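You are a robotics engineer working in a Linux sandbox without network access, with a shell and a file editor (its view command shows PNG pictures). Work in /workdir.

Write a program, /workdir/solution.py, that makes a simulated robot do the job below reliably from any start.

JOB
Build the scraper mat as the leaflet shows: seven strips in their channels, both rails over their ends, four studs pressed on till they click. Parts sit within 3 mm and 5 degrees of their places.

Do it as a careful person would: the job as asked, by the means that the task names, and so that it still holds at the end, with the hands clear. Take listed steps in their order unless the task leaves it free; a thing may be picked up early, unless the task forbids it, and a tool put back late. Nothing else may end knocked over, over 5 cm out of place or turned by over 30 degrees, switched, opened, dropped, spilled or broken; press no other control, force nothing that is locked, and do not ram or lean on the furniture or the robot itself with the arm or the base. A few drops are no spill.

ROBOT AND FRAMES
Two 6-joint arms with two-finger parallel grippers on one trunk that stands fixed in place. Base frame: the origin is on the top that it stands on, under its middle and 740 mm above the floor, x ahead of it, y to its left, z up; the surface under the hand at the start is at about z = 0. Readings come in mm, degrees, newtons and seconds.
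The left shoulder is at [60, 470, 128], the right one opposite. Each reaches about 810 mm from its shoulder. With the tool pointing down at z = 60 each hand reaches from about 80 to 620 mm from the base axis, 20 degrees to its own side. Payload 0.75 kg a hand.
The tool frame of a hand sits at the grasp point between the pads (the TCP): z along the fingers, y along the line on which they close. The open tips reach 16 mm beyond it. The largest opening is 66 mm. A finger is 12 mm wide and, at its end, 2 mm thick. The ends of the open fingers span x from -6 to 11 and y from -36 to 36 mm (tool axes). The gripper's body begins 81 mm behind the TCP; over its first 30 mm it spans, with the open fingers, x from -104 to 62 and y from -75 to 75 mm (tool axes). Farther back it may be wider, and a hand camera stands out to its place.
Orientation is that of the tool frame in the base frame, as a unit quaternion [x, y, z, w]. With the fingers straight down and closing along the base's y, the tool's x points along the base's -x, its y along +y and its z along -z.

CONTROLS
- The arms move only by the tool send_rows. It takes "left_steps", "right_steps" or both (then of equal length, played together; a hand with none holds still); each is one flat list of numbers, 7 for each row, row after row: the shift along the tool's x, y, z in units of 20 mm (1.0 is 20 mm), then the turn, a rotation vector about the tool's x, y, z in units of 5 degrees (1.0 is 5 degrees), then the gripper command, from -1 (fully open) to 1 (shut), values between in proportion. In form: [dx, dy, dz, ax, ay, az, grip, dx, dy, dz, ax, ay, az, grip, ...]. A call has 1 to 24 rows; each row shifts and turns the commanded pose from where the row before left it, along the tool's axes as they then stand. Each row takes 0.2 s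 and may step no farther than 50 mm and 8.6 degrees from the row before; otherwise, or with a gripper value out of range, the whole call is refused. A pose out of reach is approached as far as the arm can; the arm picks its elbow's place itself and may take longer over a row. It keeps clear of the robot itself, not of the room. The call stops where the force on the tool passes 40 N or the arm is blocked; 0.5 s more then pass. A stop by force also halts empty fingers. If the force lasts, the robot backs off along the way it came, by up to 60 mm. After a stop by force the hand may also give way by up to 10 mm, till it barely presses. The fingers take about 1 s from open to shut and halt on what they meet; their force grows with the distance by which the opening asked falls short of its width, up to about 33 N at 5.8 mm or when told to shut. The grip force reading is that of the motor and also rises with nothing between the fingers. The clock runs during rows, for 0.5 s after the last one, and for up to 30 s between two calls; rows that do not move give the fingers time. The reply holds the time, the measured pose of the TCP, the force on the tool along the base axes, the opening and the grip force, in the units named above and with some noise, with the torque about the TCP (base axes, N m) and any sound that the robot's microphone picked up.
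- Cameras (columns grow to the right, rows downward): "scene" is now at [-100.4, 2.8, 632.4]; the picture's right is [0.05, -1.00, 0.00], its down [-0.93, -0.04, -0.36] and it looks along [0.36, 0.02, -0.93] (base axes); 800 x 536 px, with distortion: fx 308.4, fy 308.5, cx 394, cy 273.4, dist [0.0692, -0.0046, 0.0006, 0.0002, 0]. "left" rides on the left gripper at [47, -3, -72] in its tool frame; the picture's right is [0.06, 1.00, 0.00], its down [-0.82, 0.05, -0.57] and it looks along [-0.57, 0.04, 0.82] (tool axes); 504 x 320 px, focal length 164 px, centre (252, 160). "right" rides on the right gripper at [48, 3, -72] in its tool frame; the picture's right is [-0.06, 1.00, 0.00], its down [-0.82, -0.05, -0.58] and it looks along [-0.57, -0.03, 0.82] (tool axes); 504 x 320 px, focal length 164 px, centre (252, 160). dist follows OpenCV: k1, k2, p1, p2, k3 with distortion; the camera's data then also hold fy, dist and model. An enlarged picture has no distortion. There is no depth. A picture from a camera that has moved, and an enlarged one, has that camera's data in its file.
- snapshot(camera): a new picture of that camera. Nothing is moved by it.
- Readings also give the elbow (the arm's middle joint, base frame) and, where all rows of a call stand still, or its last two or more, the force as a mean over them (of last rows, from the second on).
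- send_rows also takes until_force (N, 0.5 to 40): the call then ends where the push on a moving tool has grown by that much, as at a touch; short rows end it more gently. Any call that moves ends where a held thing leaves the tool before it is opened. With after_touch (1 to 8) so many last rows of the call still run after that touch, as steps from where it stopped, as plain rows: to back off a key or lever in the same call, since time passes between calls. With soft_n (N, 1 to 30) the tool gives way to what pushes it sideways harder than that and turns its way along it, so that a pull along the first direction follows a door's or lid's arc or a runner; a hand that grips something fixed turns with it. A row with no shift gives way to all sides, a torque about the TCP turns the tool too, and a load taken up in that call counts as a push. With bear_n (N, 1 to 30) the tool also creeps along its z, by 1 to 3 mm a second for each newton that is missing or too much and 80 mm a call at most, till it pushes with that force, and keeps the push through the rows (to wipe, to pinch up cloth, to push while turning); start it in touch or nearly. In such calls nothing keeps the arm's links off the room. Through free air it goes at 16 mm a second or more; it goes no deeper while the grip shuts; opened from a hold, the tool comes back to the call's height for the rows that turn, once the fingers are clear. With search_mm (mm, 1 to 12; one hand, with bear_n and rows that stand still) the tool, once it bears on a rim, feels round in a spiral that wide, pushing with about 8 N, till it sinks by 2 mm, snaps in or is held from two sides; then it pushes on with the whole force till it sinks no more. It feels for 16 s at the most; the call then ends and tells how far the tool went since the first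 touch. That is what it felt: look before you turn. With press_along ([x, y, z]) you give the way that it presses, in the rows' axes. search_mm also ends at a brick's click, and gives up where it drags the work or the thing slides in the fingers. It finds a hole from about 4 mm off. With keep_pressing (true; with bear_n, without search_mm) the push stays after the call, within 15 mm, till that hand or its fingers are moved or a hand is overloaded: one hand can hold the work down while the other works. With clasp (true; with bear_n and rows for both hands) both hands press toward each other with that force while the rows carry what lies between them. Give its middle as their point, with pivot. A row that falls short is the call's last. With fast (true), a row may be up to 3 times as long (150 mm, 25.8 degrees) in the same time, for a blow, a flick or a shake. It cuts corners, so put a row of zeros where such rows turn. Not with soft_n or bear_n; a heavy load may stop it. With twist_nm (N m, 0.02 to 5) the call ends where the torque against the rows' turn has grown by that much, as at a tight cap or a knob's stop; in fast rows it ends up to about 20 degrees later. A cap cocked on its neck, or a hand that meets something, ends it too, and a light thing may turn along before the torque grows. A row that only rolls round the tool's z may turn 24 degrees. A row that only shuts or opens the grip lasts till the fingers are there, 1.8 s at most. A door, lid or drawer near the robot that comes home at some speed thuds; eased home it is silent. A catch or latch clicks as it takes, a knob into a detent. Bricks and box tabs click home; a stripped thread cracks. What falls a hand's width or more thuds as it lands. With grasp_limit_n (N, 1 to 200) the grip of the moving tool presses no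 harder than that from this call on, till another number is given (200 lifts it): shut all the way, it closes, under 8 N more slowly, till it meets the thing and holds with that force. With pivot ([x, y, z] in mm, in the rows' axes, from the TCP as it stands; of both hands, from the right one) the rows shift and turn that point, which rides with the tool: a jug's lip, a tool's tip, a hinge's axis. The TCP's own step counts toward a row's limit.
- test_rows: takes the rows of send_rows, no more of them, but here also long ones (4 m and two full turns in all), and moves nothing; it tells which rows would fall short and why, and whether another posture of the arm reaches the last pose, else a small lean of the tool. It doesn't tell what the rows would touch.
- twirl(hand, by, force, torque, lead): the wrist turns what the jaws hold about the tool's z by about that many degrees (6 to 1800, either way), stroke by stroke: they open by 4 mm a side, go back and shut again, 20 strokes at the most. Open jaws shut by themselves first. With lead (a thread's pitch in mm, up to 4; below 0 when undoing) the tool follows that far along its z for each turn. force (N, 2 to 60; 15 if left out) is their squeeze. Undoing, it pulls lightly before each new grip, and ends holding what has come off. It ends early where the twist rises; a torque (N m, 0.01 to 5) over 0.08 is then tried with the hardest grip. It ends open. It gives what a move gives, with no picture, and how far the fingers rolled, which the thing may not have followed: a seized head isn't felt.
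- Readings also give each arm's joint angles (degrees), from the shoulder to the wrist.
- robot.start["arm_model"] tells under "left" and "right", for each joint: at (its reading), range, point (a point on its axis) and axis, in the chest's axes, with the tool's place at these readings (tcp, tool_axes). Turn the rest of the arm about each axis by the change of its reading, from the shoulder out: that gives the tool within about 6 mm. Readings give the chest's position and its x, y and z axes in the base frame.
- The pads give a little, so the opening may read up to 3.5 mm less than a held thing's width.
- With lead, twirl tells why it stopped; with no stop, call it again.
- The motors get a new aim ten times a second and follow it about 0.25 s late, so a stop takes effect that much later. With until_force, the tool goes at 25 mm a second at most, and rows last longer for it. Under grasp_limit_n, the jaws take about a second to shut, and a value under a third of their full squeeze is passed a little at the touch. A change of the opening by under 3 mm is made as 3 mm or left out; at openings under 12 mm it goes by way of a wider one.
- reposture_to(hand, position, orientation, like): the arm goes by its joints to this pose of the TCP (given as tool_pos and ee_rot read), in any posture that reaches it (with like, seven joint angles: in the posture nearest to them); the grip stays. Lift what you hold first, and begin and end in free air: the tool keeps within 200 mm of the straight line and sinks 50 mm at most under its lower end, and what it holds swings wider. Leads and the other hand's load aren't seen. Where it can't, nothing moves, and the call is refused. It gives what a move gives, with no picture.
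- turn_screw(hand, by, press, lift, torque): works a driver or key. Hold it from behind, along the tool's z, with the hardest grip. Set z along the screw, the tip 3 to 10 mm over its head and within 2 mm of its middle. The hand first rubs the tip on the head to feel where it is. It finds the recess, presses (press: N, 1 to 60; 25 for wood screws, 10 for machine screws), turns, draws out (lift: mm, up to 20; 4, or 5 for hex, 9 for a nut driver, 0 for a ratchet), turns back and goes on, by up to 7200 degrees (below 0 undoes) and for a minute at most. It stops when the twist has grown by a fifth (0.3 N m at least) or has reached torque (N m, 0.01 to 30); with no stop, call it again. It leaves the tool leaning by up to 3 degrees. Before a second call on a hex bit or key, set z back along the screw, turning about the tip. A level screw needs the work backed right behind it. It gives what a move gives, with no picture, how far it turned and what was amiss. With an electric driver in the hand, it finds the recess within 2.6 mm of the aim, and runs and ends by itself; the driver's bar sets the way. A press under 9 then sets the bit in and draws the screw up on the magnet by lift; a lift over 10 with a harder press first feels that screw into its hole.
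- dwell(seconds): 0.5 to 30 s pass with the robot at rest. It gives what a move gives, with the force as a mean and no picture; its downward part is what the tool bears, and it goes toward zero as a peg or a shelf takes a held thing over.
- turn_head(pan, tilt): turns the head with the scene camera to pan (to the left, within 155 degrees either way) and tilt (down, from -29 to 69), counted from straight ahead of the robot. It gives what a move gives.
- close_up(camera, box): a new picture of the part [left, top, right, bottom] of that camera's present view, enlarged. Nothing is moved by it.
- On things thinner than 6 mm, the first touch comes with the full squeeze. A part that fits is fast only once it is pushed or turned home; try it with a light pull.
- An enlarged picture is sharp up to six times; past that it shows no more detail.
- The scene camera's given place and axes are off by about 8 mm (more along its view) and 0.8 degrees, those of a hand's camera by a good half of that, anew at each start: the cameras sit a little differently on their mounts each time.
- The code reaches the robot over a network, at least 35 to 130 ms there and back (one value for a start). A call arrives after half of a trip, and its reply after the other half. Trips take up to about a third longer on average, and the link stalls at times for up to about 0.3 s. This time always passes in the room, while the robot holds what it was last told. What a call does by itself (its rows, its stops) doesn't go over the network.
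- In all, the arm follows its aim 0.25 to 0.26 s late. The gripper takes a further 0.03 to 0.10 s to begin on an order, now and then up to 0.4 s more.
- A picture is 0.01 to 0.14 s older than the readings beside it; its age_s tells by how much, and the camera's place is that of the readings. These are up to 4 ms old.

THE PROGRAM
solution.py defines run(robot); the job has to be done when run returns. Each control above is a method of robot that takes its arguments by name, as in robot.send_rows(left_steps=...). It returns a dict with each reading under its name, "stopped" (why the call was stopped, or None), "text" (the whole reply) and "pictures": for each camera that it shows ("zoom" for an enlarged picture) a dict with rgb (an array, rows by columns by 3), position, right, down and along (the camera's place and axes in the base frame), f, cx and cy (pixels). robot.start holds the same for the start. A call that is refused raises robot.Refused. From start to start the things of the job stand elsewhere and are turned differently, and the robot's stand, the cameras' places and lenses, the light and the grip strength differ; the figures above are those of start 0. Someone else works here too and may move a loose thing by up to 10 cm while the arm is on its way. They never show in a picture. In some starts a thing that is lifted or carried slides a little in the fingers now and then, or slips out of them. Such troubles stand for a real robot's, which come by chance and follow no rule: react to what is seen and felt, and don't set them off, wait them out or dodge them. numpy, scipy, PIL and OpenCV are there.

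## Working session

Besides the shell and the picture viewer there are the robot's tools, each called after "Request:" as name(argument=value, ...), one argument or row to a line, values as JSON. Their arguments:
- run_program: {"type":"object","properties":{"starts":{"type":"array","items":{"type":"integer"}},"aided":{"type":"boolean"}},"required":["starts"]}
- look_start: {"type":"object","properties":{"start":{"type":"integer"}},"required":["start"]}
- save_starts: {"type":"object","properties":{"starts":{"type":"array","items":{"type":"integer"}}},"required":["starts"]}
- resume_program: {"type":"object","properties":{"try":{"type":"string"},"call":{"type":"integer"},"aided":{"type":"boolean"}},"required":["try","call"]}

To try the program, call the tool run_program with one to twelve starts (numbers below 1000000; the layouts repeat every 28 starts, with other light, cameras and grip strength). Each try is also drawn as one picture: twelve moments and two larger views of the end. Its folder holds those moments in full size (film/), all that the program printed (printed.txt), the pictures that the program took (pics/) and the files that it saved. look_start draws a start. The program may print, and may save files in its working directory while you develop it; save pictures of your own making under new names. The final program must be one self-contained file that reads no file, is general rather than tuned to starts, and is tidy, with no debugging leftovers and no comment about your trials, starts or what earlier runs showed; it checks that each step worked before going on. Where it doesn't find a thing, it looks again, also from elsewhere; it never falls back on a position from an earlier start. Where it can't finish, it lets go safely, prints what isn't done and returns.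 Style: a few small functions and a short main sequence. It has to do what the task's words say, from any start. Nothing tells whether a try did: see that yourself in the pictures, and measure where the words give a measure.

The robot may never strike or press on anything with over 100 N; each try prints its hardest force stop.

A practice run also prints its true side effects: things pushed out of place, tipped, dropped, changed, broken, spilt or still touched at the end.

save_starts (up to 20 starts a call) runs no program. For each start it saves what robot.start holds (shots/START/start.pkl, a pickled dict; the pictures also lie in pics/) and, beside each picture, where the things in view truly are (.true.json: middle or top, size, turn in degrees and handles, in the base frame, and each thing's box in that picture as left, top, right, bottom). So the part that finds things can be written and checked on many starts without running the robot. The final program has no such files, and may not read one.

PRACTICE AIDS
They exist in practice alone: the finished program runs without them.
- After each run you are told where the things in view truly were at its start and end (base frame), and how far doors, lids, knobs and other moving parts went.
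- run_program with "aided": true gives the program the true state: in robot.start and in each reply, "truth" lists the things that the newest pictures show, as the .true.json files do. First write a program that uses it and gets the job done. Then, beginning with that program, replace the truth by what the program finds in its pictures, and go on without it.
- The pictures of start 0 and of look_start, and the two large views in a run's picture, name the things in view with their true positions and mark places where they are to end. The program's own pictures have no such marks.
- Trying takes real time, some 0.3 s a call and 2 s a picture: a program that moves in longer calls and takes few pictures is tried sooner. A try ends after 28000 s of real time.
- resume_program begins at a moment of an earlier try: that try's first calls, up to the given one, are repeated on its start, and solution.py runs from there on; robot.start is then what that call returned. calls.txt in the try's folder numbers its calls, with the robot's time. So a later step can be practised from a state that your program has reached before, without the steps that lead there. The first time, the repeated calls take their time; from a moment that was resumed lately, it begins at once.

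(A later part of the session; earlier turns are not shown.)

```bash
cd /workdir && cat src/c_arm.py src/d_plan.py
```

```text
# ---------------------------------------------------------------- arms

JOINTS = [0, 1, 3, 4, 5, 6]
TIPS = pose(4, 0, 16)                                   # the hand's frame in the tool's
RAISED = pose(z=50)                                     # how high above its place a part is carried
PLAY = np.array([0.12, 0.95, 0.28, 0.1, 0.1, 0.1])      # how far friction holds each joint back
GIVE = np.array([0, 0.0124, 0.0145, 0.03, 0.03, 0])     # how soft the joints are
FULL_SPAN = 590                                         # from shoulder to wrist, with some bend left
BODY = np.array([(x, y, z) for x, y in ((-108, 35), (-108, -35), (58, 35), (58, -35), (-35, 75), (-35, -75),
                                        (35, 75), (35, -75)) for z in (-97, -127)]
                + [(x, y, z) for x, y, z in ((20, 30, -40), (-20, 30, -40), (20, -30, -40), (-20, -30, -40), (55, 0, -80))])
UNKNOWN = np.diag(np.square([2, 2, 2, 3, 3, 3, 2, 2, 2, 0.4, 0.4, 0.4, 10, 10, 2, 0.25, 0.25, 0.8] + [0] * 6))
BLUR = np.diag(np.square([0.2, 0.2, 0.2, 0.06, 0.06, 0.06]))      # what a picture can't resolve
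SLIDE = np.diag(np.square([1.5, 0.1, 0.6, 0.2, 1.5, 0.1]))        # how a part may shift in the fingers


class Trouble(Exception):
    """A step has not worked."""


def carried(T):
    """Takes a small move along a frame's axes to the same move along its parent's."""
    R = T[:3, :3]
    return np.block([[R, np.cross(T[:3, 3], R.T).T * np.pi / 180], [np.zeros((3, 3)), R]])


class Arm:
    """One arm. Its poses are those of the hand as the hand's camera finds it, not as it reads."""

    def __init__(self, robot, side):
        self.robot, self.side, self.readings = robot, side, robot.start
        model, chest = robot.start["arm_model"][side], np.array(robot.start["chest position"])
        self.zero, self.range, points, axes = (np.array(model[k])[JOINTS] for k in ("at", "range", "point", "axis"))
        self.points, self.axes = points + chest, axes / norm(axes, axis=1, keepdims=True)
        self.rest = frame(model["tool_axes"], model["tcp"] + chest)
        self.shoulder = self.points[1]
        self.home = pose(300, self.shoulder[1], 280) @ DOWN
        self.mount = inv(self.tool(self.joints) @ TIPS) @ View(robot.start["pictures"][side]).given
        self.error = np.zeros(18)       # of the joints' zeros, of the hand on the wrist, of the arm's stand
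        self.doubt = UNKNOWN.copy()     # of these, and of the held part's pose in the fingers
        self.sag, self.slack = np.array([0, 1.2, 0.35, 0, 0, 0]), np.zeros(6)
        self.plan, self.aim = self.joints, None
        self.opening, self.held, self.grip = 66.0, None, None
        self.seed = self.solve(self.home, self.plan)

    @property
    def joints(self):
        return np.array(self.readings[self.side + "_joint angles"])[JOINTS]

    @property
    def gap(self):
        return self.readings[self.side + "_finger_gap"]

    def tool(self, q, rates=False):
        """The tool's pose at these joint readings, and if asked how each joint moves it."""
        T, screws = np.eye(4), []
        for axis, point, angle in zip(self.axes, self.points, np.radians(q - self.zero)):
            screws.append([T[:3, :3] @ axis, apply(T, point)])
            step = np.eye(4)
            step[:3, :3] = cv2.Rodrigues(axis * angle)[0]
            step[:3, 3] = point - step[:3, :3] @ point
            T = T @ step
        T = T @ self.rest
        axes, points = np.transpose(screws, (1, 0, 2))
        return (T, carried(inv(T)) @ np.c_[np.cross(points, axes) * np.pi / 180, axes].T) if rates else T

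    def hand(self, q=None):
        q = self.joints if q is None else q
        return pose(*self.error[12:]) @ self.tool(q + self.error[:6]) @ TIPS @ pose(*self.error[6:12])

    def solve(self, hand, q):
        """The joint readings, near q, that put the hand at this pose."""
        wanted = inv(pose(*self.error[12:])) @ hand @ inv(TIPS @ pose(*self.error[6:12]))
        q = q + self.error[:6]
        for _ in range(60):
            T, rates = self.tool(q, True)
            step = np.linalg.solve(rates.T @ rates + 1e-4 * np.eye(6), rates.T @ six(inv(T) @ wanted))
            q = q + step * min(1, 12 / abs(step).max())
            if abs(step).max() < 0.01:
                break
        q[5] = (q[5] + 180) % 360 - 180
        return q - self.error[:6]

    def span(self, hand):
        return norm(apply(hand, (0, 0, -216)) - self.shoulder)

    def strain(self, hand, things):
        """How awkward it is to come down to this pose; infinite where it can't be done."""
        span = self.span(RAISED @ hand)
        room = clearance(apply(hand, BODY), things).min() if span < FULL_SPAN else 0
        if room < 8:
            return np.inf
        q = self.solve(hand, self.seed)
        if min(*(q - self.range[:, 0]), *(self.range[:, 1] - q), q[4] - 15) < 8:
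            return np.inf
        return (max(0, span - 540) / 25) ** 2 + (q[5] / 100) ** 2 + (max(0, 30 - room) / 10) ** 2

    def anchor(self, hand):
        """Goes there by the joints, which also sets the commanded pose afresh."""
        self.plan = self.solve(hand, self.plan)
        self.aim = self.tool(self.plan - self.sag + self.slack * PLAY)
        self.readings = self.robot.reposture_to(hand=self.side, position=self.aim[:3, 3].tolist(),
                                                orientation=Rotation.from_matrix(self.aim[:3, :3]).as_quat().tolist())

    def row(self, q):
        """The row that takes the arm to q; each joint is led by its play."""
        self.slack = np.clip(self.slack + (q - self.plan) / 0.04, -1, 1)
        aim = self.tool(q - self.sag + self.slack * PLAY)
        step = six(inv(self.aim) @ aim) / [20, 20, 20, 5, 5, 5]
        self.plan, self.aim = q, aim
        return [*step.tolist(), 1 - self.opening / 33]

    def send(self, rows, **options):
        for i in range(0, len(rows), 24):
            self.readings = self.robot.send_rows(**{self.side + "_steps": sum(rows[i:i + 24], [])}, **options)
            if self.held:
                self.held.pose = self.hand() @ self.grip
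            if self.readings["stopped"]:
                raise Trouble(self.readings["stopped"])

    def path(self, poses, step):
        """The joint readings along straight lines through these poses."""
        path = [self.plan]
        for hand in poses:
            first, last = path[-1], self.solve(hand, path[-1])
            start = self.hand(first)
            way = six(inv(start) @ hand)
            count = int(max(norm(way[:3]) / step, norm(way[3:]) / min(5, step / 2), abs(last - first).max() / 5) + 1)
            for share in np.arange(1, count + 1) / count:
                share += 0.3 * (share * share * (3 - 2 * share) - share)
                q = first + share * (last - first)
                between = self.hand(q)
                between[:3, 3] = start[:3, 3] + share * (hand[:3, 3] - start[:3, 3])
                path.append(self.solve(between, q))
        return path[1:]

    def move(self, *poses, step=22):
        way = six(inv(self.hand(self.plan)) @ poses[-1])
        self.doubt += UNKNOWN * min(0.01, norm(way * [1, 1, 1, 2, 2, 2]) / 30000)
        self.send([self.row(q) for q in self.path(poses, step)])

    def travel(self, goal, things):
        """Goes to a pose above the work by the route that keeps best clear of the tall things."""
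        points = BODY if self.held is None else np.vstack([BODY, apply(self.grip, outline(self.held.kind)[::4, :3])])
        tall = [thing for thing in things if thing.kind in ("robot", "leaflet")]
        start, routes = self.hand(self.plan), [[goal]]
        for x, y in ((280, 0.5), (340, 0.7)):
            hubs = [frame(T[:3, :3].T, (x, y * self.shoulder[1], min(start[2, 3], goal[2, 3]))) for T in (start, goal)]
            routes += [[hubs[0], goal], [hubs[1], goal], [*hubs, goal]]

        def risk(route):
            rooms = [clearance(apply(self.hand(q), points), tall).min() for q in self.path(route, 22)]
            return len(rooms) + np.square(np.maximum(0, 35 - np.array(rooms))).sum() / 10

        self.move(*min(routes, key=risk))
        self.settle()

    def push(self, base, newtons):
        """Presses straight down: each joint is led from its place by as much as that force bends it."""
        T, rates = self.tool(base, True)
        goal = base - newtons * GIVE * (T[2, :3] @ rates[:3])
        count = int(abs(goal - self.plan).max() / 0.5) + 1
        self.send([self.row(q) for q in np.linspace(self.plan, goal, count + 1)[1:]])

    def withdraw(self):
        """Rises from wherever a stop has left the arm."""
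        self.plan, self.slack = self.joints, np.zeros(6)
        self.aim = self.tool(self.plan - self.sag)
        self.move(RAISED @ self.hand(), step=10)
        self.anchor(self.hand())
        self.settle()

    def settle(self):
        """In free air: takes the place where the arm has come to rest as that of its command."""
        self.sag = self.sag + self.joints - self.plan
        self.plan = self.joints

    def reach(self, hand, within=1.0, step=22):
        """Goes to a pose in free air and corrects till it is there."""
        for _ in range(5):
            self.move(hand, step=step)
            self.settle()
            if norm(six(inv(hand) @ self.hand()) * [1, 1, 1, 1, 1.5, 1.5]) < within:
                break

    def fingers(self, opening):
        self.opening = opening
        self.send([self.row(self.plan)])

    def view(self, enlarged=False):
        box = [126, 90, 378, 250] if enlarged else [0, 0, 504, 320]
        return self.attach(View(self.robot.close_up(camera=self.side, box=box)["pictures"]["zoom"]))

    def attach(self, view):
        """Puts the hand's picture, and the part in the hand, where the hand is now known to be."""
        hand = self.hand()
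        view.pose, view.solids = hand @ self.mount, [(hand, solid) for solid in finger_solids(self.gap)]
        if self.held:
            self.held.pose = hand @ self.grip
        return view

    def solids(self):
        return [(self.hand(), solid) for solid in finger_solids(self.gap) + [block(83, 75, -200, -85, (-25, 0))]]

    def find_fingers(self):
        """Measures how the camera sits on the hand."""
        view, edges = self.view(True), finger_edges(self.gap)
        view.pose = self.mount
        move, match, _ = align([(view, edges[view.shows(edges[:, :3])])], np.eye(4), np.array([4, 4, 5, 0.4, 0.4, 0.4]), 200)
        if match.min() > 0.7:
            self.mount = inv(move) @ self.mount
        return match.min() > 0.7

    def rates(self):
        """How the errors move the hand along its own axes."""
        joints = carried(inv(TIPS)) @ self.tool(self.joints + self.error[:6], True)[1]
        return np.hstack([joints, np.eye(6), carried(inv(self.hand())), np.zeros((6, 6))])

    def learn(self, view, edges, pivot, rates, tries):
        """One step of a Kalman filter on the errors; rates tell how they move the edges about the pivot."""
        doubt = rates @ self.doubt @ rates.T + BLUR
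        spread = 1.5 * np.sqrt(np.diag(doubt)) + [1, 1, 1, 0.3, 0.3, 0.3]
        move, match, firm = align([(view, edges)], pivot, spread, tries)
        if match.mean() > 0.5:
            told = firm - np.diag(1 / spread ** 2)
            gain = self.doubt @ rates.T @ inv(told @ doubt + np.eye(6))
            change = gain @ firm @ six(inv(pivot) @ move @ pivot)
            self.error, self.doubt = self.error + change[:18], self.doubt - gain @ told @ rates @ self.doubt
            if self.held:
                self.grip = self.grip @ pose(*change[18:])
        return match

    def look(self, marks, others):
        """Finds the hand's true pose from the things in its picture. Gives the picture."""
        view = self.view()
        self.doubt[6:12, 6:12] += BLUR
        for widen in (0, 0.1, 0.5):
            self.doubt += widen * UNKNOWN
            for tries in (200, 1):
                match = self.learn(view, view.edges(marks, others), self.hand(), -self.rates(), tries)
                self.attach(view)
            if match.mean() > 0.6:
                return view
        raise Trouble("the hand's camera doesn't show what it should")

    def take(self, thing, hold):
        """The closing fingers have centred the thing and set it straight between them."""
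        self.held = thing
        self.grip = inv(hold) @ pose(*six(hold @ inv(self.hand()) @ thing.pose) * [1, 0, 1, 0, 1, 0])
        self.doubt[18:], self.doubt[:, 18:] = 0, 0

    def watch_part(self, view, above, others):
        """Finds how the part now sits in the fingers, in the hand's picture and in one from above."""
        self.doubt[18:, 18:] += SLIDE
        slide, matches = np.eye(6, 24, 18), []
        for picture in (view, above):
            above.solids = self.solids()
            rates = slide if picture is view else slide + carried(inv(self.grip)) @ self.rates()
            matches.append(self.learn(picture, picture.edges([self.held], others), self.held.pose, rates, 100))
            self.attach(view)
        return np.max(matches, 0).min()


# ---------------------------------------------------------------- planning

PARTS = {"green": 1, "red": 2, "brush": 2, "grey": 2, "rail": 2, "stud": 4}
# The width between the fingers, how high their tips take the part, and its height.
SIZES = {"rail": (32, 3.5, 8), "stud": (20, 5, 12), **{kind: (22, 12, 22) for kind in STRIPS}}


@dataclass
class Carry:
    """An arm takes a thing from where it lies to a goal."""
    cost: float
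    arm: Arm = None
    thing: Thing = None
    lean: float = 0
    source: np.ndarray = None
    goal: np.ndarray = None


def grasp(kind, lean):
    """The hand's pose in the part's frame."""
    return pose(z=SIZES[kind][1], ry=lean) @ DOWN


def best_way_round(arm, kind, lean, place, things):
    """A part is the same when turned; gives the least cost of holding it at this place, and its pose for that."""
    side = SIZES[kind][0] / 2 + 5
    fingers = [(x * (5 + 0.37 * h), y * (side + 1.4 + 0.43 * h), -h) for x in (1, -1) for y in (1, -1) for h in (0, 10, 20)]
    options = []
    for turn in range(0, 360, 20 if kind == "stud" else 180):
        hand = place @ pose(rz=turn) @ grasp(kind, lean)
        cost = arm.strain(hand, things)
        if cost < np.inf:
            cost += (max(0, 3 - clearance(apply(hand, fingers), things).min()) / 4) ** 2
        options.append((cost + (lean / 22) ** 2, place @ pose(rz=turn)))
    return min(options, key=lambda option: option[0])


def best_carry(arm, thing, goal, things):
    others = [other for other in things if other is not thing]
    carries = [Carry(np.inf)]
    for lean in (0, 12, -12, 24, -24, 34, -34):
        if 2 * (lean / 22) ** 2 < min(carry.cost for carry in carries):
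            (a, source), (b, end) = (best_way_round(arm, thing.kind, lean, place, others) for place in (thing.pose, goal))
            carries.append(Carry(a + b, arm, thing, lean, source, end))
    return min(carries, key=lambda carry: carry.cost)


def free_spots(thing, things):
    """The roomiest places on the table between the two arms."""
    others = [other for other in things if other is not thing]
    points = outline(thing.kind)[::2, :3] * [1, 1, 0] + [0, 0, 3]
    spots = [pose(x, y, rz=turn) for x in range(110, 400, 20) for y in range(-160, 161, 20)
             for turn in ([0] if thing.kind == "stud" else range(0, 180, 30))]
    rooms = [clearance(apply(spot, points), others).min() for spot in spots]
    ranked = sorted(zip(rooms, spots), key=lambda r: norm(r[1][:2, 3] - (130, 0)) / 10 - min(r[0], 35))
    chosen = []
    for room, spot in ranked:
        if room > 10 and all(norm(spot[:2, 3] - other[:2, 3]) > 50 for other in chosen):
            chosen.append(spot)
    return chosen[:3]


def next_carry(arms, parts, goal, things):
    """The best carry of one of these parts to the goal, or else to where the other arm can take it over."""
    options = [(carry.cost, carry) for part in parts for arm in arms for carry in [best_carry(arm, part, goal, things)]]
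    if min(cost for cost, _ in options) > RELAY:
        for part in parts:
            others = [other for other in things if other is not part]
            for spot in free_spots(part, things):
                for giver, taker in (arms, arms[::-1]):
                    first = best_carry(giver, part, spot, things)
                    if first.cost < np.inf:
                        second = best_carry(taker, Thing(part.kind, spot), goal, others)
                        options.append((max(first.cost, second.cost) + RELAY, first))
    cost, carry = min(options, key=lambda option: option[0])
    if cost == np.inf:
        raise Trouble("no arm reaches it")
    return carry


RELAY = 5.0
```

```bash
cd /workdir && cat src/e_job.py dev/hook.py build.sh
```

```text
# ---------------------------------------------------------------- the job

STEPS = ([(STRIPS[abs(k)], pose(0, PITCH * k, CHANNEL_FLOOR)) for k in (0, 1, -1, 2, -2, 3, -3)]
         + [("rail", pose(x, 0, BED_TOP, rz=90)) for x in (PIN_X, -PIN_X)]
         + [("stud", pose(x, y, RAIL_TOP)) for x, y in PINS])


def spiral(radius):
    return [pose(r * np.cos(a), r * np.sin(a)) for r, a in zip(np.linspace(1, radius, 18), np.arange(18) * np.pi / 4)]


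class Job:
    """What is known of the table, and the steps of the work."""

    def __init__(self, robot):
        self.robot, self.head = robot, Head(robot)
        self.arms = [Arm(robot, side) for side in ("left", "right")]
        self.bed, self.fitted, self.loose = None, [], []
        self.stand = Thing("robot", pose())

    @property
    def mat(self):
        return [self.bed] + self.fitted

    @property
    def things(self):
        return self.mat + self.loose + [self.stand]

    def set_up(self):
        for arm in self.arms:
            arm.anchor(arm.home)
            arm.settle()
            arm.find_fingers()
        self.head.turn()
        self.bed = self.head.find_bed()

    def follow_bed(self, arm=None):
        """The bed isn't fixed: finds it again, with what is fitted to it. Gives the picture."""
        view = self.head.close_up(self.bed)
        view.solids = arm.solids() if arm else []
        move, match, _ = align([(view, view.edges(self.mat, self.things))], self.bed.pose, np.array(sliding(2, 0.5)), 20)
        say('bed',match,six(inv(self.bed.pose)@move@self.bed.pose))
        if match.mean() < 0.4:
            raise Trouble("the bed has moved")
        for thing in self.mat:
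            thing.pose = move @ thing.pose
        return view

    def survey(self):
        self.follow_bed()
        whole = self.head.view()
        self.loose = [thing for thing in self.loose if lies_there(thing, whole, self.things, 3)]
        for kind, count in {"leaflet": 1, **PARTS}.items():
            self.loose += self.head.search(whole, kind, count - sum(t.kind == kind for t in self.things), self.things)

    def aim_at(self, arm, thing):
        """Finds the hand's place, and that of the thing under it."""
        view = arm.look(self.mat + [t for t in self.loose if t.kind in PARTS], self.things)
        if refit(thing, [view], self.things, sliding(2, 0.5)) < 0.5:
            raise Trouble("it is no longer there")

    def pick(self, carry):
        arm, thing = carry.arm, carry.thing
        width, tips, height = SIZES[thing.kind]
        hold = grasp(thing.kind, carry.lean)
        thing.pose, arm.opening = carry.source, width + 11
        arm.travel(pose(z=72 - tips) @ thing.pose @ hold, self.things)
        self.aim_at(arm, thing)
        arm.reach(pose(z=height - tips + 8) @ thing.pose @ hold, 2.5)
        self.aim_at(arm, thing)
        arm.reach(thing.pose @ hold, 1.5, 5)
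        arm.fingers(0)
        if not width - 4 < arm.gap < width + 2:
            raise Trouble("the grasp has missed")
        arm.take(thing, hold)
        say('GRIP',thing.kind,six(hold@arm.grip))
        arm.move(RAISED @ arm.hand(), step=10)
        arm.settle()

    def sight(self, arm):
        """Measures afresh where the bed, the hand and the part in it are."""
        above = self.follow_bed(arm)
        m = arm.watch_part(arm.look(self.mat, self.things), above, self.things)
        say('SIGHT %.2f'%m,six(inv(self.bed.pose)@arm.held.pose),'grip',six(self.hold@arm.grip))

    def let_go(self, arm):
        arm.held, arm.plan, arm.slack = None, arm.joints, np.zeros(6)
        arm.fingers(arm.gap + 10)
        arm.settle()
        arm.move(RAISED @ arm.hand(), step=10)

    def put_down(self, arm, spot):
        thing = arm.held
        view = arm.look(self.mat + [t for t in self.loose if t.kind in PARTS and t is not thing], self.things)
        arm.watch_part(view, self.head.close_up(thing), self.things)
        arm.reach(pose(z=8) @ spot @ inv(arm.grip), 3, 10)
        arm.move(pose(z=-2) @ spot @ inv(arm.grip), step=4)
        self.let_go(arm)
        self.loose.remove(thing)

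    def fit_strip(self, arm, place, turn):
        """Sets one corner into the channel, slides it home against the walls and lays the strip flat."""
        side = np.sign(arm.shoulder[1])

        def at(end, wall, depth, pitch, roll):
            corner = pose(115.8 - end, side * (12.6 - wall), BED_TOP - CHANNEL_FLOOR - depth)
            tilted = corner @ pose(ry=pitch) @ pose(rx=-side * roll) @ pose(-115, -side * 12, 0)
            return self.bed.pose @ place @ tilted @ turn @ inv(arm.grip)

        arm.reach(at(4, 5, -10, 2, 12), 2, 10)
        self.sight(arm)
        arm.reach(at(4, 5, -6, 2, 12), 1.2)
        for stage in ((4, 5, 4, 2, 12), (-3, 5, 5, 2, 12), (-3, 5, 5, 0, 12), (-2, -2.5, 6, 0, 12), (-1, -1.5, 7.5, 0, 0)):
            arm.move(at(*stage), step=4)
        self.sight(arm)

    def fit_rail(self, arm, place, turn):
        rail = arm.held
        holes = np.array([(PIN_Y, 0, 0), (-PIN_Y, 0, 0)])
        def off():
            goal = self.bed.pose @ place @ turn
            return apply(rail.pose, holes) - apply(goal, holes)
        def at(z): return pose(z=z - BED_TOP) @ self.bed.pose @ place @ turn
        arm.reach(at(PIN_TOP + 12) @ inv(arm.grip), 2, 10)
        for attempt in range(3):
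            self.sight(arm)
            arm.reach(at(PIN_TOP + 3) @ inv(arm.grip), 1)
            self.sight(arm); say('RAIL hover',off().ravel())
            hold = inv(arm.grip)
            arm.reach(at(PIN_TOP + 3) @ hold, 0.8); say('RAIL hover',off().ravel())
            arm.move(at(24) @ hold, step=2); say('RAIL down',off().ravel())
            arm.move(at(15) @ hold, step=3); say('RAIL down',off().ravel())
            for sweep in range(3):
                self.sight(arm); say('RAIL seen',off().ravel())
                heights = off()[:, 2]
                if heights.max() < 11.5: return
                if heights.min() < 10:
                    pivot = pose(*holes[heights.argmin()])
                    turns = [pivot @ pose(rz=a * (1 + sweep)) @ inv(pivot) for a in (1, -1, 0)]
                    arm.move(*[at(14) @ T @ hold for T in turns], step=0.6); say('RAIL swing',off().ravel())
                else:
                    arm.move(*[at(15) @ T @ hold for T in spiral(3)], step=4); say('RAIL wiggle',off().ravel())
            arm.move(at(PIN_TOP + 10) @ inv(arm.grip), step=4)

    def fit_stud(self, arm, place, turn):
        stud = arm.held
        def off(): return six(inv(self.bed.pose @ place) @ stud.pose)[:5]
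        def at(z): return pose(z=z - RAIL_TOP) @ self.bed.pose @ place @ turn @ inv(arm.grip)
        arm.reach(at(PIN_TOP + 8), 2, 10)
        for attempt in range(4):
            self.sight(arm)
            arm.reach(at(PIN_TOP + 2), 0.8); say('STUD hover',off())
            arm.move(at(19), step=2); say('STUD down',off())
            for shift in spiral(3.5)[1::2]:
                if off()[2] < 4: break
                arm.move(shift @ at(18), step=0.7); say('STUD wiggle',shift[:2,3],off())
            if off()[2] < 4: break
            arm.move(at(PIN_TOP + 6), step=4)
        self.sight(arm)
        base=arm.joints
        for F in (8,14,20,26,32):
            arm.push(base,F);say('STUD press',F,off(),arm.readings[arm.side+'_force'])
            if 'click' in arm.readings['text']: break
        arm.push(base,0);say('STUD eased',off())
        self.sight(arm)

    def carry_out(self, carry, place):
        arm, thing = carry.arm, carry.thing
        self.hold=grasp(thing.kind, carry.lean)
        say('CARRY',arm.side,thing.kind,carry.lean,carry.cost,six(carry.source),six(carry.goal))
        self.pick(carry)
        inward = 0.4 * (self.bed.pose[:2, 3] - carry.goal[:2, 3]) * (thing.kind == "rail")
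        arm.travel(pose(*inward) @ RAISED @ carry.goal @ inv(arm.grip), self.things)
        if carry.goal[2, 3] < 1:
            self.put_down(arm, carry.goal)
        else:
            turn = inv(self.bed.pose @ place) @ carry.goal
            thing.on_bed = True
            self.sight(arm) if thing.kind == "rail" else arm.look(self.mat, self.things)
            {"rail": self.fit_rail, "stud": self.fit_stud}.get(thing.kind, self.fit_strip)(arm, place, turn)
            self.let_go(arm)
            self.loose.remove(thing)
            thing.pose = self.bed.pose @ place
            self.fitted.append(thing)
        arm.travel(arm.home, self.things)
        if thing.on_bed:
            say('SEATED',thing.kind,lies_there(thing,self.follow_bed(),self.things,1.8))
        return thing.on_bed


def run(robot):
    job = Job(robot)
    job.set_up()
    for kind, place in STEPS[FIRST:]:
        for attempt in range(4):
            job.survey()
            parts = [t for t in job.loose if t.kind == kind]
            if not parts: return print('no',kind)
            carry = next_carry(job.arms, parts, job.bed.pose @ place, job.things)
            try:
                if job.carry_out(carry, place):
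                    break
            except Trouble as trouble:
                say('TROUBLE', trouble)
                carry.arm.held = None
                carry.arm.fingers(40)
                carry.arm.withdraw()
                carry.arm.travel(carry.arm.home, job.things)


# ======================= development only
import pickle,time as _t,json as _j
np.set_printoptions(precision=1,suppress=True,linewidth=220)
LOG=[];NPIC=[0];CALL=[0]
def say(*a):
    with open('log.txt','a') as f: print(f'[{CALL[0]}]',*a,file=f)
class Rec:
    def __init__(s,robot): s.robot=robot;s.start=robot.start;s.Refused=robot.Refused
    def __getattr__(s,n):
        def f(**k):
            try: r=getattr(s.robot,n)(**k)
            except Exception as e: say('REFUSED',n,e);raise
            CALL[0]+=1
            if r.get('stopped'): say('STOPPED',r['stopped'])
            for l in r.get('text','').split('\n'):
                if l.strip() and 'joints allow' not in l and not l.startswith(('left_','right_','clock','chest','head pan')) and n in('send_rows','dwell','reposture_to'): say('TEXT',l[:300])
            return r
        return f
def shot(view,edges,tag):
    im=(255*(view.rgb[:,:,::-1]/255.)**.7).astype(np.uint8).copy()
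    for (u,v),l in zip(view.project(edges[:,:3]),edges[:,6]):
        if abs(u)<3000 and abs(v)<3000: cv2.circle(im,(int(u*16),int(v*16)),7,[(255,0,255),(0,255,255),(255,80,0),(255,80,0),(255,0,0),(0,255,0),(0,0,255),(0,160,255)][int(l)],-1,cv2.LINE_AA,4)
    cv2.putText(im,f'{CALL[0]} {tag}',(5,im.shape[0]-8),0,.5,(0,255,255));NPIC[0]+=1;cv2.imwrite(f'o{CALL[0]:04d}_{NPIC[0]%10}.jpg',im)
_send=Arm.send
def _s(s,rows,**k):
    try: _send(s,rows,**k)
    finally:
        LOG.append(dict(side=s.side,call=CALL[0],plan=s.plan,q=s.joints,cmd=s.plan-s.sag+s.slack*PLAY,slack=s.slack,F=s.readings[s.side+'_force'],M=s.readings[s.side+'_torque'],rates=s.tool(s.joints,True),hand=s.hand(),held=s.held and s.held.kind))
        d=s.hand()@inv(s.hand(s.plan))
        say(' ',s.side[0],len(rows),'at',s.hand()[:3,3],'off',s.hand()[:3,3]-s.hand(s.plan)[:3,3],six(d)[3:],'dq',np.array2string(s.joints-s.plan,precision=2),'F',np.array(s.readings[s.side+'_force']),'gap',s.gap,s.readings[s.side+'_gripper_force'],'t',s.readings['clock'])
Arm.send=_s
_learn=Arm.learn
def _l(s,view,edges,pivot,rates,tries):
    h=s.hand();g=s.grip;m=_learn(s,view,edges,pivot,rates,tries)
    say('  learn',s.side[0],tries,'match %.2f %.2f'%tuple(m),len(edges),'shift',s.hand()[:3,3]-h[:3,3],np.array2string(six(s.hand()@inv(h))[3:],precision=2),'' if not s.held else six(inv(g)@s.grip))
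    if tries==1: shot(view,edges,'look %.2f %.2f'%tuple(m))
    if tries==100: shot(view,view.edges([Thing(s.held.kind,(s.hand() if rates[:,:18].any() else h)@s.grip,s.held.on_bed)]),'held %.2f %.2f'%tuple(m))
    return m
Arm.learn=_l
EV=[]
def th(ts): return [(t.kind,t.pose.copy(),t.on_bed) for t in ts]
def state(s): return dict(side=s.side,q=s.joints,gap=s.gap,mount=s.mount,error=s.error.copy(),doubt=s.doubt.copy(),grip=s.grip,held=s.held and th([s.held])[0],call=CALL[0])
_look=Arm.look
def _lk(s,marks,others):
    EV.append(dict(state(s),what='look',marks=th(marks),others=th([t for t in others if t not in marks and t is not s.held])));return _look(s,marks,others)
Arm.look=_lk
_watch=Arm.watch_part
def _w(s,view,above,others):
    EV.append(dict(state(s),what='watch',above=above.pose,others=th([t for t in others if t is not s.held])));return _watch(s,view,above,others)
Arm.watch_part=_w
_refit=refit
def refit(thing,views,others,spread,tries=40):
    T=thing.pose;m=_refit(thing,views,others,spread,tries)
    say('  refit',thing.kind,'match %.2f'%m,'moved',np.array2string(six(inv(T)@thing.pose),precision=2),'at',six(thing.pose))
    for v in views: shot(v,v.edges([thing],others),'refit %.2f'%m)
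    return m
_run=run
def run(robot):
    try: _run(Rec(robot))
    finally: pickle.dump(LOG,open('log.pkl','wb'));pickle.dump(EV,open('ev.pkl','wb'))
cat src/a_geom.py src/b_find.py src/c_arm.py src/d_plan.py src/e_job.py dev/hook.py > solution.py; echo "FIRST=${1:-0}" >> solution.py
```

```bash
cd /workdir && for s in 18 1; do echo == $s; grep -E "CARRY|STUD|TEXT|STOP|TROUBLE|SEATED" runs/014_start$s/log.txt | sed -n '/stud/,$p' | cut -c1-200 | head -90; done
```

```text
== 18
[395] CARRY left stud 0 0.14010483289882814 [116.  -37.8   0.   -0.    0.  -60. ] [456.  240.6  19.9  -0.    0.  -60.1]
[419] STUD hover [ 0.4 -0.4  9.4  0.  -0. ]
[420] STUD down [ 0.5 -0.5  0.3 -0.  -0.2]
[423] STUD press 8 [ 0.1 -0.3 -0.8 -0.  -0.7] [9.6, -5.6, 16.1]
[424] STUD press 14 [-0.2 -0.1 -0.8 -0.  -0.6] [0.4, 2.0, 15.5]
[425] STUD press 20 [-0.4 -0.4 -0.8 -0.1 -0.6] [7.8, -2.9, 21.5]
[426] TEXT heard: snap
[426] STUD press 26 [ 0.3 -0.8 -2.  -0.1 -0.8] [11.4, -5.7, 27.1]
[427] STOPPED stopped in row 2 (left hand): the force on the tool passed its limit at 40 N (the readings are from after the stop); the commanded pose is now the measured one
[427] TEXT stops so far: 1, the hardest at 40 N
[427] TEXT stopped in row 2 (left hand): the force on the tool passed its limit at 40 N (the readings are from after the stop); the commanded pose is now the measured one
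[427] TROUBLE stopped in row 2 (left hand): the force on the tool passed its limit at 40 N (the readings are from after the stop); the commanded pose is now the measured one
[428] TEXT stops so far: 1, the hardest at 40 N
[429] TEXT stops so far: 1, the hardest at 40 N
[430] TEXT stops so far: 1, the hardest at 40 N
[431] TEXT stops so far: 1, the hardest at 40 N
[433] CARRY left stud 0 0.14147450441915443 [456.5 240.1  18.7  -0.1  -0.8 -59.7] [456.2 240.6  19.9  -0.    0.  -60.1]
[434] TEXT stops so far: 1, the hardest at 40 N
[436] TEXT stops so far: 1, the hardest at 40 N
[437] TEXT stops so far: 1, the hardest at 40 N
[439] TEXT stops so far: 1, the hardest at 40 N
[440] TEXT stops so far: 1, the hardest at 40 N
[441] TEXT stops so far: 1, the hardest at 40 N
[442] TEXT stops so far: 1, the hardest at 40 N
[444] TEXT stops so far: 1, the hardest at 40 N
[445] TEXT stops so far: 1, the hardest at 40 N
[446] TEXT stops so far: 1, the hardest at 40 N
[447] TEXT stops so far: 1, the hardest at 40 N
[448] TEXT stops so far: 1, the hardest at 40 N
[449] TROUBLE the bed has moved
[450] TEXT stops so far: 1, the hardest at 40 N
[451] TEXT stops so far: 1, the hardest at 40 N
[452] TEXT stops so far: 1, the hardest at 40 N
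[453] TEXT stops so far: 1, the hardest at 40 N
[455] CARRY left stud 0 0.607598887504815 [174.7 -52.    0.   -0.    0.  -80. ] [454.2 243.6  19.9  -0.    0.  -59.6]
[456] TEXT stops so far: 1, the hardest at 40 N
[457] TEXT stops so far: 1, the hardest at 40 N
[459] TEXT stops so far: 1, the hardest at 40 N
[461] TEXT stops so far: 1, the hardest at 40 N
[462] TEXT stops so far: 1, the hardest at 40 N
[463] TEXT stops so far: 1, the hardest at 40 N
[464] TEXT stops so far: 1, the hardest at 40 N
[466] TEXT stops so far: 1, the hardest at 40 N
[467] TEXT stops so far: 1, the hardest at 40 N
[470] TEXT stops so far: 1, the hardest at 40 N
[471] TEXT stops so far: 1, the hardest at 40 N
[472] TEXT stops so far: 1, the hardest at 40 N
[473] TEXT stops so far: 1, the hardest at 40 N
[474] TEXT stops so far: 1, the hardest at 40 N
[474] STUD hover [ 1.7  0.1 11.2  0.  -0.3]
[475] TEXT stops so far: 1, the hardest at 40 N
[475] STUD down [ 1.7 -0.9 10.9 -0.  -1.3]
[476] TEXT stops so far: 1, the hardest at 40 N
[476] STUD wiggle [0.8 0.8] [ 1.4 -1.2 11.2 -0.1 -1.4]
[477] TEXT stops so far: 1, the hardest at 40 N
[477] STUD wiggle [-1.  1.] [ 1.6 -1.3 11.2 -0.1 -1.9]
[478] TEXT stops so far: 1, the hardest at 40 N
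[478] STUD wiggle [-1.2 -1.2] [ 1.8 -1.4 11.3 -0.1 -1.8]
[479] TEXT stops so far: 1, the hardest at 40 N
[479] STUD wiggle [ 1.4 -1.4] [ 2.2 -2.1 11.2 -0.2 -1.7]
[480] TEXT stops so far: 1, the hardest at 40 N
[480] STUD wiggle [1.6 1.6] [ 2.2 -2.1 11.2 -0.2 -1.7]
[481] TEXT stops so far: 1, the hardest at 40 N
[481] STUD wiggle [-1.9  1.9] [ 2.4 -2.2 11.2 -0.2 -2.2]
[482] TEXT stops so far: 1, the hardest at 40 N
[482] STUD wiggle [-2.1 -2.1] [ 2.1 -2.5 11.  -0.1 -1.9]
[483] TEXT stops so far: 1, the hardest at 40 N
[483] STUD wiggle [ 2.3 -2.3] [ 2.8 -3.4 11.4 -0.2 -1.4]
[484] TEXT stops so far: 1, the hardest at 40 N
[484] STUD wiggle [2.5 2.5] [ 2.6 -3.2 11.5 -0.2 -1.6]
[485] TEXT stops so far: 1, the hardest at 40 N
[488] TEXT stops so far: 1, the hardest at 40 N
[489] TEXT stops so far: 1, the hardest at 40 N
[490] TEXT stops so far: 1, the hardest at 40 N
[491] TEXT stops so far: 1, the hardest at 40 N
[492] TEXT stops so far: 1, the hardest at 40 N
[492] STUD hover [-0.8 -4.3 12.3 -0.3 -0.6]
[493] STOPPED stopped in row 4 (left hand): the force on the tool passed its limit at 44 N (the readings are from after the stop); the commanded pose is now the measured one
[493] TEXT stops so far: 2, the hardest at 44 N
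[493] TEXT stopped in row 4 (left hand): the force on the tool passed its limit at 44 N (the readings are from after the stop); the commanded pose is now the measured one
[493] TROUBLE stopped in row 4 (left hand): the force on the tool passed its limit at 44 N (the readings are from after the stop); the commanded pose is now the measured one
[494] TEXT stops so far: 2, the hardest at 44 N
[495] TEXT stops so far: 2, the hardest at 44 N
[496] TEXT stops so far: 2, the hardest at 44 N
[497] TEXT stops so far: 2, the hardest at 44 N
[499] CARRY left stud 0 0.1428429690296848 [453.3 238.9  32.3  -0.3  -0.5 -60.3] [454.8 242.9  19.9  -0.    0.  -59.7]
[500] TEXT stops so far: 2, the hardest at 44 N
[502] TEXT stops so far: 2, the hardest at 44 N
[503] TEXT stops so far: 2, the hardest at 44 N
[505] TEXT stops so far: 2, the hardest at 44 N
== 1
[335] CARRY left stud -24 2.5238115976870557 [ 128.4 -145.7    0.    -0.     0.   -80. ] [461.  131.2  20.    0.    0.  -40.4]
[354] STUD hover [ 0.7 -0.1 10.3 -0.  -0.1]
[355] STUD down [-0.2 -2.3  2.6 -0.3 -0.1]
[358] STUD press 8 [-0.2 -2.8  3.2 -0.4 -0.6] [3.9, -2.0, 11.5]
[359] STUD press 14 [-0.8 -3.5  3.2 -0.4 -0.6] [3.8, -3.2, 16.3]
[360] STUD press 20 [-2.2 -2.4  2.5 -0.3 -0. ] [2.0, -1.3, 22.0]
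[361] STUD press 26 [-6.   0.8 -2.9  0.   1. ] [4.6, -3.2, 24.3]
[362] STUD press 32 [-6.2  0.7 -3.6 -0.1  0.9] [6.5, -6.3, 28.8]
[363] STUD eased [-1.2 -3.   2.3 -0.1 -0.1]
[369] SEATED stud False
[371] CARRY right stud -24 3.2027678311634302 [ 591.8 -347.3    0.    -0.    -0.    20. ] [242.8 132.6  20.    0.   -0.   79.6]
[382] TROUBLE the hand's camera doesn't show what it should
[389] CARRY right stud -24 3.209481464135547 [ 452.5 -201.2    0.     0.    -0.    40. ] [243.  132.6  20.    0.   -0.   79.6]
[398] TROUBLE the hand's camera doesn't show what it should
[405] CARRY right stud -24 3.6179760398835024 [ 213.4 -267.8    0.     0.     0.    80. ] [242.9 132.6  20.    0.   -0.   79.6]
[430] STUD hover [-1.  -0.1  7.9  0.   0.1]
[431] STUD down [-0.5  1.1  4.   0.3  0. ]
[434] STUD press 8 [-1.   1.1  3.   0.2  0.1] [2.0, 4.3, 14.3]
[435] STUD press 14 [-0.5  0.9  3.   0.1  0. ] [-0.9, -2.7, 17.3]
[436] STUD press 20 [-0.9  0.5  3.   0.2  0.1] [2.7, 10.5, 25.2]
[437] STOPPED stopped in row 2 (right hand): the force on the tool passed its limit at 40 N (the readings are from after the stop); the commanded pose is now the measured one
[437] TEXT stops so far: 1, the hardest at 40 N
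[437] TEXT stopped in row 2 (right hand): the force on the tool passed its limit at 40 N (the readings are from after the stop); the commanded pose is now the measured one
[437] TROUBLE stopped in row 2 (right hand): the force on the tool passed its limit at 40 N (the readings are from after the stop); the commanded pose is now the measured one
[438] TEXT stops so far: 1, the hardest at 40 N
[439] TEXT stops so far: 1, the hardest at 40 N
[440] TEXT stops so far: 1, the hardest at 40 N
[441] TEXT stops so far: 1, the hardest at 40 N
[442] TEXT stops so far: 1, the hardest at 40 N
```

View /workdir/start0/pics/000_scene.png

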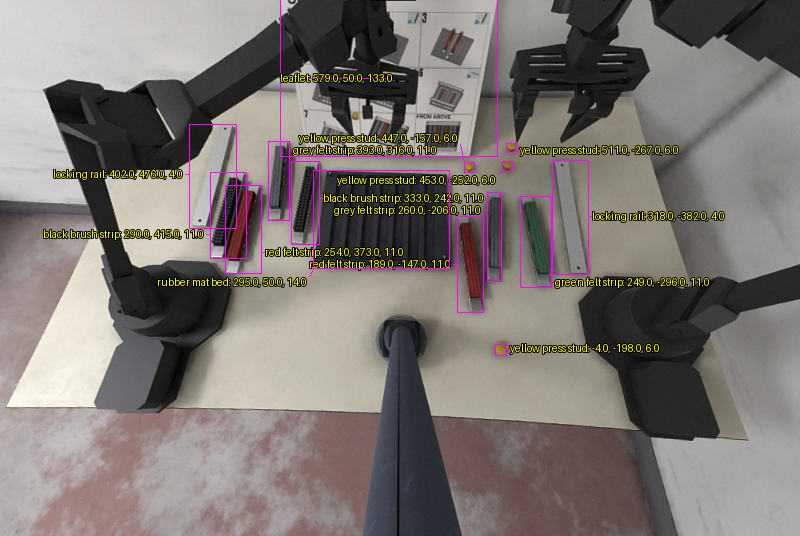

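```bash
cd /workdir && grep -v "stops so far" runs/014_start18/log.txt | awk -F'[][]' '$2>=410 && $2<=428' | cut -c1-230; echo; grep -v "stops so far" runs/014_start1/log.txt | awk -F'[][]' '($2>=346 && $2<=365)' | cut -c1-230
```

```text
[410]   l 1 at [458.3 240.9  43.9] off [1.9 1.  0.6] [0.3 0.  0.1] dq [-0.14  0.27 -0.56 -0.21  0.46  0.08] F [ 9.7 -5.7 -2.7] gap 18.5 20.7 t 517.4
[411]   l 1 at [455.4 240.4  40.9] off [-1.   0.5 -2.5] [ 0.2  0.2 -0.2] dq [ 0.06  0.17  0.24 -0.11 -0.14 -0.12] F [13.4 -7.8 -1.9] gap 18.5 20.4 t 518.2
[412]   l 1 at [454.1 239.6  42. ] off [-2.3 -0.3 -1.4] [-0.1  0.4 -0.1] dq [ 0.06 -0.03  0.34  0.29 -0.04 -0.12] F [ 1.8 -2.2 -5.4] gap 18.5 20.4 t 519.1
[413]   l 1 at [457.2 239.9  45.7] off [0.8 0.  2.3] [-0.2 -0.   0.2] dq [-0.14 -0.13 -0.26  0.19  0.26 -0.02] F [-6.1  2.5 -4.6] gap 18.5 20.8 t 520.0
[414] bed [0.6 0.8] [ 0.  0.  0. -0.  0.  0.]
[415]   learn l 200 match 0.93 0.94 71 shift [-0.4 -0.2 -0.1] [ 0.06  0.03 -0.02] [-0.  0.  0.  0.  0.  0.]
[415]   learn l 1 match 0.94 0.96 70 shift [-0. -0.  0.] [ 0.04 -0.   -0.  ] [-0.  0.  0.  0.  0.  0.]
[415]   learn l 100 match 1.00 1.00 24 shift [0. 0. 0.] [0. 0. 0.] [ 0.2  0.  -0.  -0.  -0.   0. ]
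[415]   learn l 100 match 1.00 1.00 15 shift [-0.2  0.1 -0. ] [-0.07 -0.06  0.05] [-0.3 -0.   0.1  0.  -0.1 -0. ]
[415] SIGHT 1.00 [109.1 137.9  37.2  -0.2  -0.2 -59.8] grip [-0.9 -0.  -3.4  0.  -0.2  0. ]
[416]   l 1 at [457.1 238.8  40.1] off [ 0.6 -1.   2.8] [-0.1 -0.3 -0.1] dq [ 0.12 -0.24 -0.18 -0.11  0.11  0.05] F [ 1.7 -1.1  4.8] gap 18.5 21.1 t 521.3
[417]   l 1 at [456.2 239.4  36.3] off [-0.4 -0.4 -1.1] [ 0.1 -0.1 -0.1] dq [ 0.12  0.06  0.12 -0.11 -0.19  0.05] F [ 1.3 -1.2  3.9] gap 18.5 20.5 t 522.1
[418]   l 1 at [456.7 241.8  36.3] off [ 0.2  2.  -1.1] [0.2 0.1 0.2] dq [-0.18  0.06  0.12 -0.11  0.01  0.05] F [ 3.3 -4.1 -2.1] gap 18.5 20.7 t 523.0
[419]   l 1 at [456.9 239.4  37.7] off [ 0.4 -0.4  0.4] [ 0.  -0.  -0.2] dq [ 0.02  0.06 -0.18 -0.01  0.11 -0.15] F [ 2.4 -1.8 -4.7] gap 18.5 20.6 t 523.9
[419] STUD hover [ 0.4 -0.4  9.4  0.  -0. ]
[420]   l 6 at [457.  239.3  28.6] off [ 0.4 -0.5  1.3] [-0.1 -0.2  0.2] dq [ 0.02 -0.13 -0.05 -0.   -0.02  0.24] F [0.  0.1 5.3] gap 18.5 20.8 t 525.8
[420] STUD down [ 0.5 -0.5  0.3 -0.  -0.2]
[421] bed [0.6 0.8] [ 0.1  0.   0.  -0.   0.  -0. ]
[422]   learn l 200 match 0.77 0.82 56 shift [-0.   0.1  0. ] [ 0.03 -0.    0.02] [ 0. -0. -0.  0.  0. -0.]
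[422]   learn l 1 match 0.77 0.82 56 shift [-0.  0.  0.] [ 0.03 -0.01  0.02] [ 0. -0. -0.  0.  0. -0.]
[422]   learn l 100 match 1.00 1.00 24 shift [-0.  0.  0.] [-0.   -0.01  0.  ] [ 0.4 -0.  -0.  -0.  -0.1  0. ]
[422]   learn l 100 match 1.00 1.00 15 shift [-0.1  0.1 -0.2] [-0.04  0.01  0.05] [-0.3 -0.  -0.   0.  -0.  -0. ]
[422] SIGHT 1.00 [109.1 137.7  20.   -0.   -0.3 -59.6] grip [-0.8 -0.  -3.5  0.  -0.3  0. ]
[423]   l 2 at [456.7 239.5  27.6] off [ 4.2 -2.4  8.1] [-0.9 -1.5  0.1] dq [ 0.   -1.   -0.06 -0.03 -0.72  0.1 ] F [ 9.6 -5.6 16.1] gap 18.5 20.6 t 527.2
[423] STUD press 8 [ 0.1 -0.3 -0.8 -0.  -0.7] [9.6, -5.6, 16.1]
[424]   l 2 at [456.4 239.7  27.6] off [ 7.1 -4.1 14.7] [-1.4 -2.3  0.1] dq [ 0.   -1.6  -0.48 -0.06 -0.63  0.1 ] F [ 0.4  2.  15.5] gap 18.5 21.2 t 528.2
[424] STUD press 14 [-0.2 -0.1 -0.8 -0.  -0.6] [0.4, 2.0, 15.5]
[425]   l 2 at [456.2 239.4  27.6] off [10.3 -6.3 21.1] [-2.  -3.2  0.1] dq [ 0.   -2.2  -0.9   0.02 -0.64  0.1 ] F [ 7.8 -2.9 21.5] gap 18.5 21.3 t 529.3
[425] STUD press 20 [-0.4 -0.4 -0.8 -0.1 -0.6] [7.8, -2.9, 21.5]
[426] TEXT heard: snap
[426]   l 2 at [456.9 239.1  26.4] off [14.4 -8.7 26.2] [-2.6 -4.2  0.1] dq [ 0.   -2.7  -1.22 -0.   -1.06  0.1 ] F [11.4 -5.7 27.1] gap 18.5 21.0 t 530.4
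[426] STUD press 26 [ 0.3 -0.8 -2.  -0.1 -0.8] [11.4, -5.7, 27.1]
[427] STOPPED stopped in row 2 (left hand): the force on the tool passed its limit at 40 N (the readings are from after the stop); the commanded pose is now the measured one
[427] TEXT stopped in row 2 (left hand): the force on the tool passed its limit at 40 N (the readings are from after the stop); the commanded pose is now the measured one
[427]   l 2 at [456.9 239.5  27.2] off [ 17.9 -10.3  33.3] [-3.  -5.2  0.1] dq [ 0.   -3.4  -1.64 -0.13 -0.97  0.1 ] F [-6.1  3.7 -1. ] gap 18.5 20.8 t 531.7
[427] TROUBLE stopped in row 2 (left hand): the force on the tool passed its limit at 40 N (the readings are from after the stop); the commanded pose is now the measured one
[428]   l 1 at [456.8 238.7  27.2] off [ 17.9 -11.1  33.3] [-3.2 -5.2 -0. ] dq [ 0.   -3.4  -1.64  0.07 -1.07 -0.1 ] F [ 0.6 -1.2  0.3] gap 39.5 0.1 t 532.9

[346]   learn l 200 match 0.77 0.80 217 shift [ 1.3 -1.9 -2.3] [ 0.38 -0.01  0.01] [ 0.  0.  0.  0. -0.  0.]
[346]   learn l 1 match 0.77 0.80 210 shift [-0.1 -0.1  0. ] [ 0.08 -0.03  0.11] [ 0.  0.  0.  0. -0.  0.]
[347]   l 4 at [460.5 130.5  41.3] off [-0.7 -0.6  0.8] [0.2 0.  0.3] dq [ 0.24 -0.03 -0.18 -0.54  0.36  0.85] F [ 0.9 -2.2  4.8] gap 18.7 33.0 t 395.5
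[348] bed [0.6 0.7] [ 0. -0. -0.  0.  0. -0.]
[349]   learn l 200 match 0.89 0.90 84 shift [-0.3 -0.6 -0.2] [ 0.1  -0.05 -0.1 ] [ 0.  0.  0.  0. -0.  0.]
[349]   learn l 1 match 0.88 0.89 84 shift [-0.  -0.1  0. ] [ 0.03 -0.03 -0.04] [ 0.  0.  0.  0. -0.  0.]
[349]   learn l 100 match 1.00 1.00 24 shift [0. 0. 0.] [0. 0. 0.] [ 0.7  0.   0.2 -0.  -0.1 -0. ]
[349]   learn l 100 match 0.00 0.00 0 shift [0. 0. 0.] [0. 0. 0.] [-0.  0.  0.  0. -0. -0.]
[349] SIGHT 1.00 [108.5 136.4  35.8   0.3  -0.  -39.8] grip [ 0.5  0.  -0.2 -0.  -0.1 -0. ]
[350]   l 1 at [461.  130.8  33.7] off [ 0.3 -0.7 -0.6] [-0.2  0.   0.1] dq [-0.03  0.12 -0.02  0.23 -0.21 -0.02] F [ 0.8 -2.7  5. ] gap 18.7 33.5 t 396.6
[351]   l 1 at [461.2 132.8  32.4] off [ 0.5  1.3 -1.8] [ 0.2 -0.1  0.1] dq [-0.03  0.12  0.18 -0.47 -0.21  0.38] F [ 7.9 -5.9 -4.3] gap 18.7 32.9 t 397.4
[352]   l 1 at [460.1 131.1  34.3] off [-0.6 -0.4 -0. ] [-0.2 -0.  -0.3] dq [-0.03 -0.08  0.18  0.43 -0.21 -0.62] F [ 1.2 -1.1 -7.1] gap 18.7 32.6 t 398.1
[353]   l 1 at [461.4 131.8  35.2] off [0.7 0.3 0.9] [-0.1 -0.1  0.3] dq [-0.03 -0.08 -0.02 -0.17 -0.01  0.38] F [-7.7  8.6 -0.8] gap 18.7 32.9 t 398.9
[354]   l 1 at [461.4 131.4  35.6] off [ 0.7 -0.1  1.3] [-0.1 -0.1  0.1] dq [-0.03 -0.08 -0.12 -0.07  0.09  0.08] F [-5.4  5.6  0.4] gap 18.7 33.0 t 399.7
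[354] STUD hover [ 0.7 -0.1 10.3 -0.  -0.1]
[355]   l 6 at [460.5 129.2  27.9] off [-0.2 -2.3  3.6] [-0.3 -0.  -0.4] dq [ 0.07 -0.22 -0.36  0.53  0.36 -0.62] F [ 3.3 -1.9 11.8] gap 18.7 33.1 t 401.5
[355] STUD down [-0.2 -2.3  2.6 -0.3 -0.1]
[356] bed [0.6 0.7] [ 0.  0. -0.  0.  0.  0.]
[357]   learn l 200 match 0.69 0.67 46 shift [-0.1 -0.5  0.2] [-0.03 -0.    0.02] [-0.  0.  0.  0. -0. -0.]
[357]   learn l 1 match 0.70 0.68 48 shift [-0.  -0.1  0. ] [0.   0.01 0.01] [-0.  0.  0.  0. -0. -0.]
[357]   learn l 100 match 1.00 1.00 24 shift [0. 0. 0.] [-0. -0.  0.] [ 0.   0.   0.2 -0.  -0.2 -0. ]
[357]   learn l 100 match 0.00 0.00 0 shift [0. 0. 0.] [-0. -0.  0.] [-0.  0.  0.  0.  0.  0.]
[357] SIGHT 1.00 [108.7 135.1  23.1  -0.4  -0.3 -40.3] grip [ 0.6  0.  -0.1 -0.  -0.3  0. ]
[358]   l 2 at [460.4 128.8  28.3] off [ 5.4 -4.4 12.6] [-1.3 -1.6 -0.5] dq [-0.1  -0.99 -0.48  0.37 -0.62 -0.9 ] F [ 3.9 -2.  11.5] gap 18.7 33.2 t 402.8
[358] STUD press 8 [-0.2 -2.8  3.2 -0.4 -0.6] [3.9, -2.0, 11.5]
[359]   l 2 at [459.8 128.1  28.3] off [ 9.  -8.6 21.8] [-2.2 -2.7 -0.7] dq [ 0.   -1.65 -0.99  0.35 -0.87 -1.  ] F [ 3.8 -3.2 16.3] gap 18.7 32.9 t 403.8
[359] STUD press 14 [-0.8 -3.5  3.2 -0.4 -0.6] [3.8, -3.2, 16.3]
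[360]   l 2 at [458.5 129.2  27.6] off [ 11.9 -11.1  30. ] [-2.9 -3.3 -0.5] dq [ 0.   -2.32 -1.5   0.32 -0.61 -0.7 ] F [ 2.  -1.3 22. ] gap 18.7 32.6 t 404.8
[360] STUD press 20 [-2.2 -2.4  2.5 -0.3 -0. ] [2.0, -1.3, 22.0]
[361]   l 2 at [454.8 132.3  22.3] off [ 12.7 -11.7  33.5] [-3.1 -3.6 -0.5] dq [ 0.   -2.78 -1.52  0.3  -0.45 -0.7 ] F [ 4.6 -3.2 24.3] gap 18.7 32.4 t 405.8
[361] STUD press 26 [-6.   0.8 -2.9  0.   1. ] [4.6, -3.2, 24.3]
[362]   l 2 at [454.5 132.3  21.5] off [ 17.  -15.6  41.4] [-4.2 -4.7 -0.4] dq [ 0.   -3.44 -1.83  0.38 -0.99 -0.7 ] F [ 6.5 -6.3 28.8] gap 18.3 32.8 t 406.7
[362] STUD press 32 [-6.2  0.7 -3.6 -0.1  0.9] [6.5, -6.3, 28.8]
[363]   l 8 at [459.5 128.6  27.4] off [-0.9 -0.1 -0.8] [ 0.3  0.1 -0.3] dq [ 0.1  0.1 -0.1 -0.1  0.3 -0.2] F [ 0.   1.  -5.8] gap 18.3 33.6 t 408.9
[363] STUD eased [-1.2 -3.   2.3 -0.1 -0.1]
[364] bed [0.6 0.7] [-0.1 -0.  -0.   0.   0.   0. ]
[365]   learn l 200 match 0.75 0.74 45 shift [-0. -0.  0.] [0.01 0.01 0.03] [-0.  0.  0.  0.  0.  0.]
[365]   learn l 1 match 0.74 0.73 44 shift [-0.  0.  0.] [0.01 0.01 0.02] [-0.  0.  0.  0.  0.  0.]
[365]   learn l 100 match 0.65 0.64 21 shift [0. 0. 0.] [-0. -0.  0.] [ 5.1 -0.   1.1 -0.   0.9  0. ]
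[365]   learn l 100 match 0.00 0.00 0 shift [0. 0. 0.] [-0. -0.  0.] [ 0. -0. -0. -0.  0.  0.]
[365] SIGHT 0.64 [111.8 131.7  23.4   0.2   0.8 -40.6] grip [ 5.6  0.   1.  -0.   0.6 -0. ]
```

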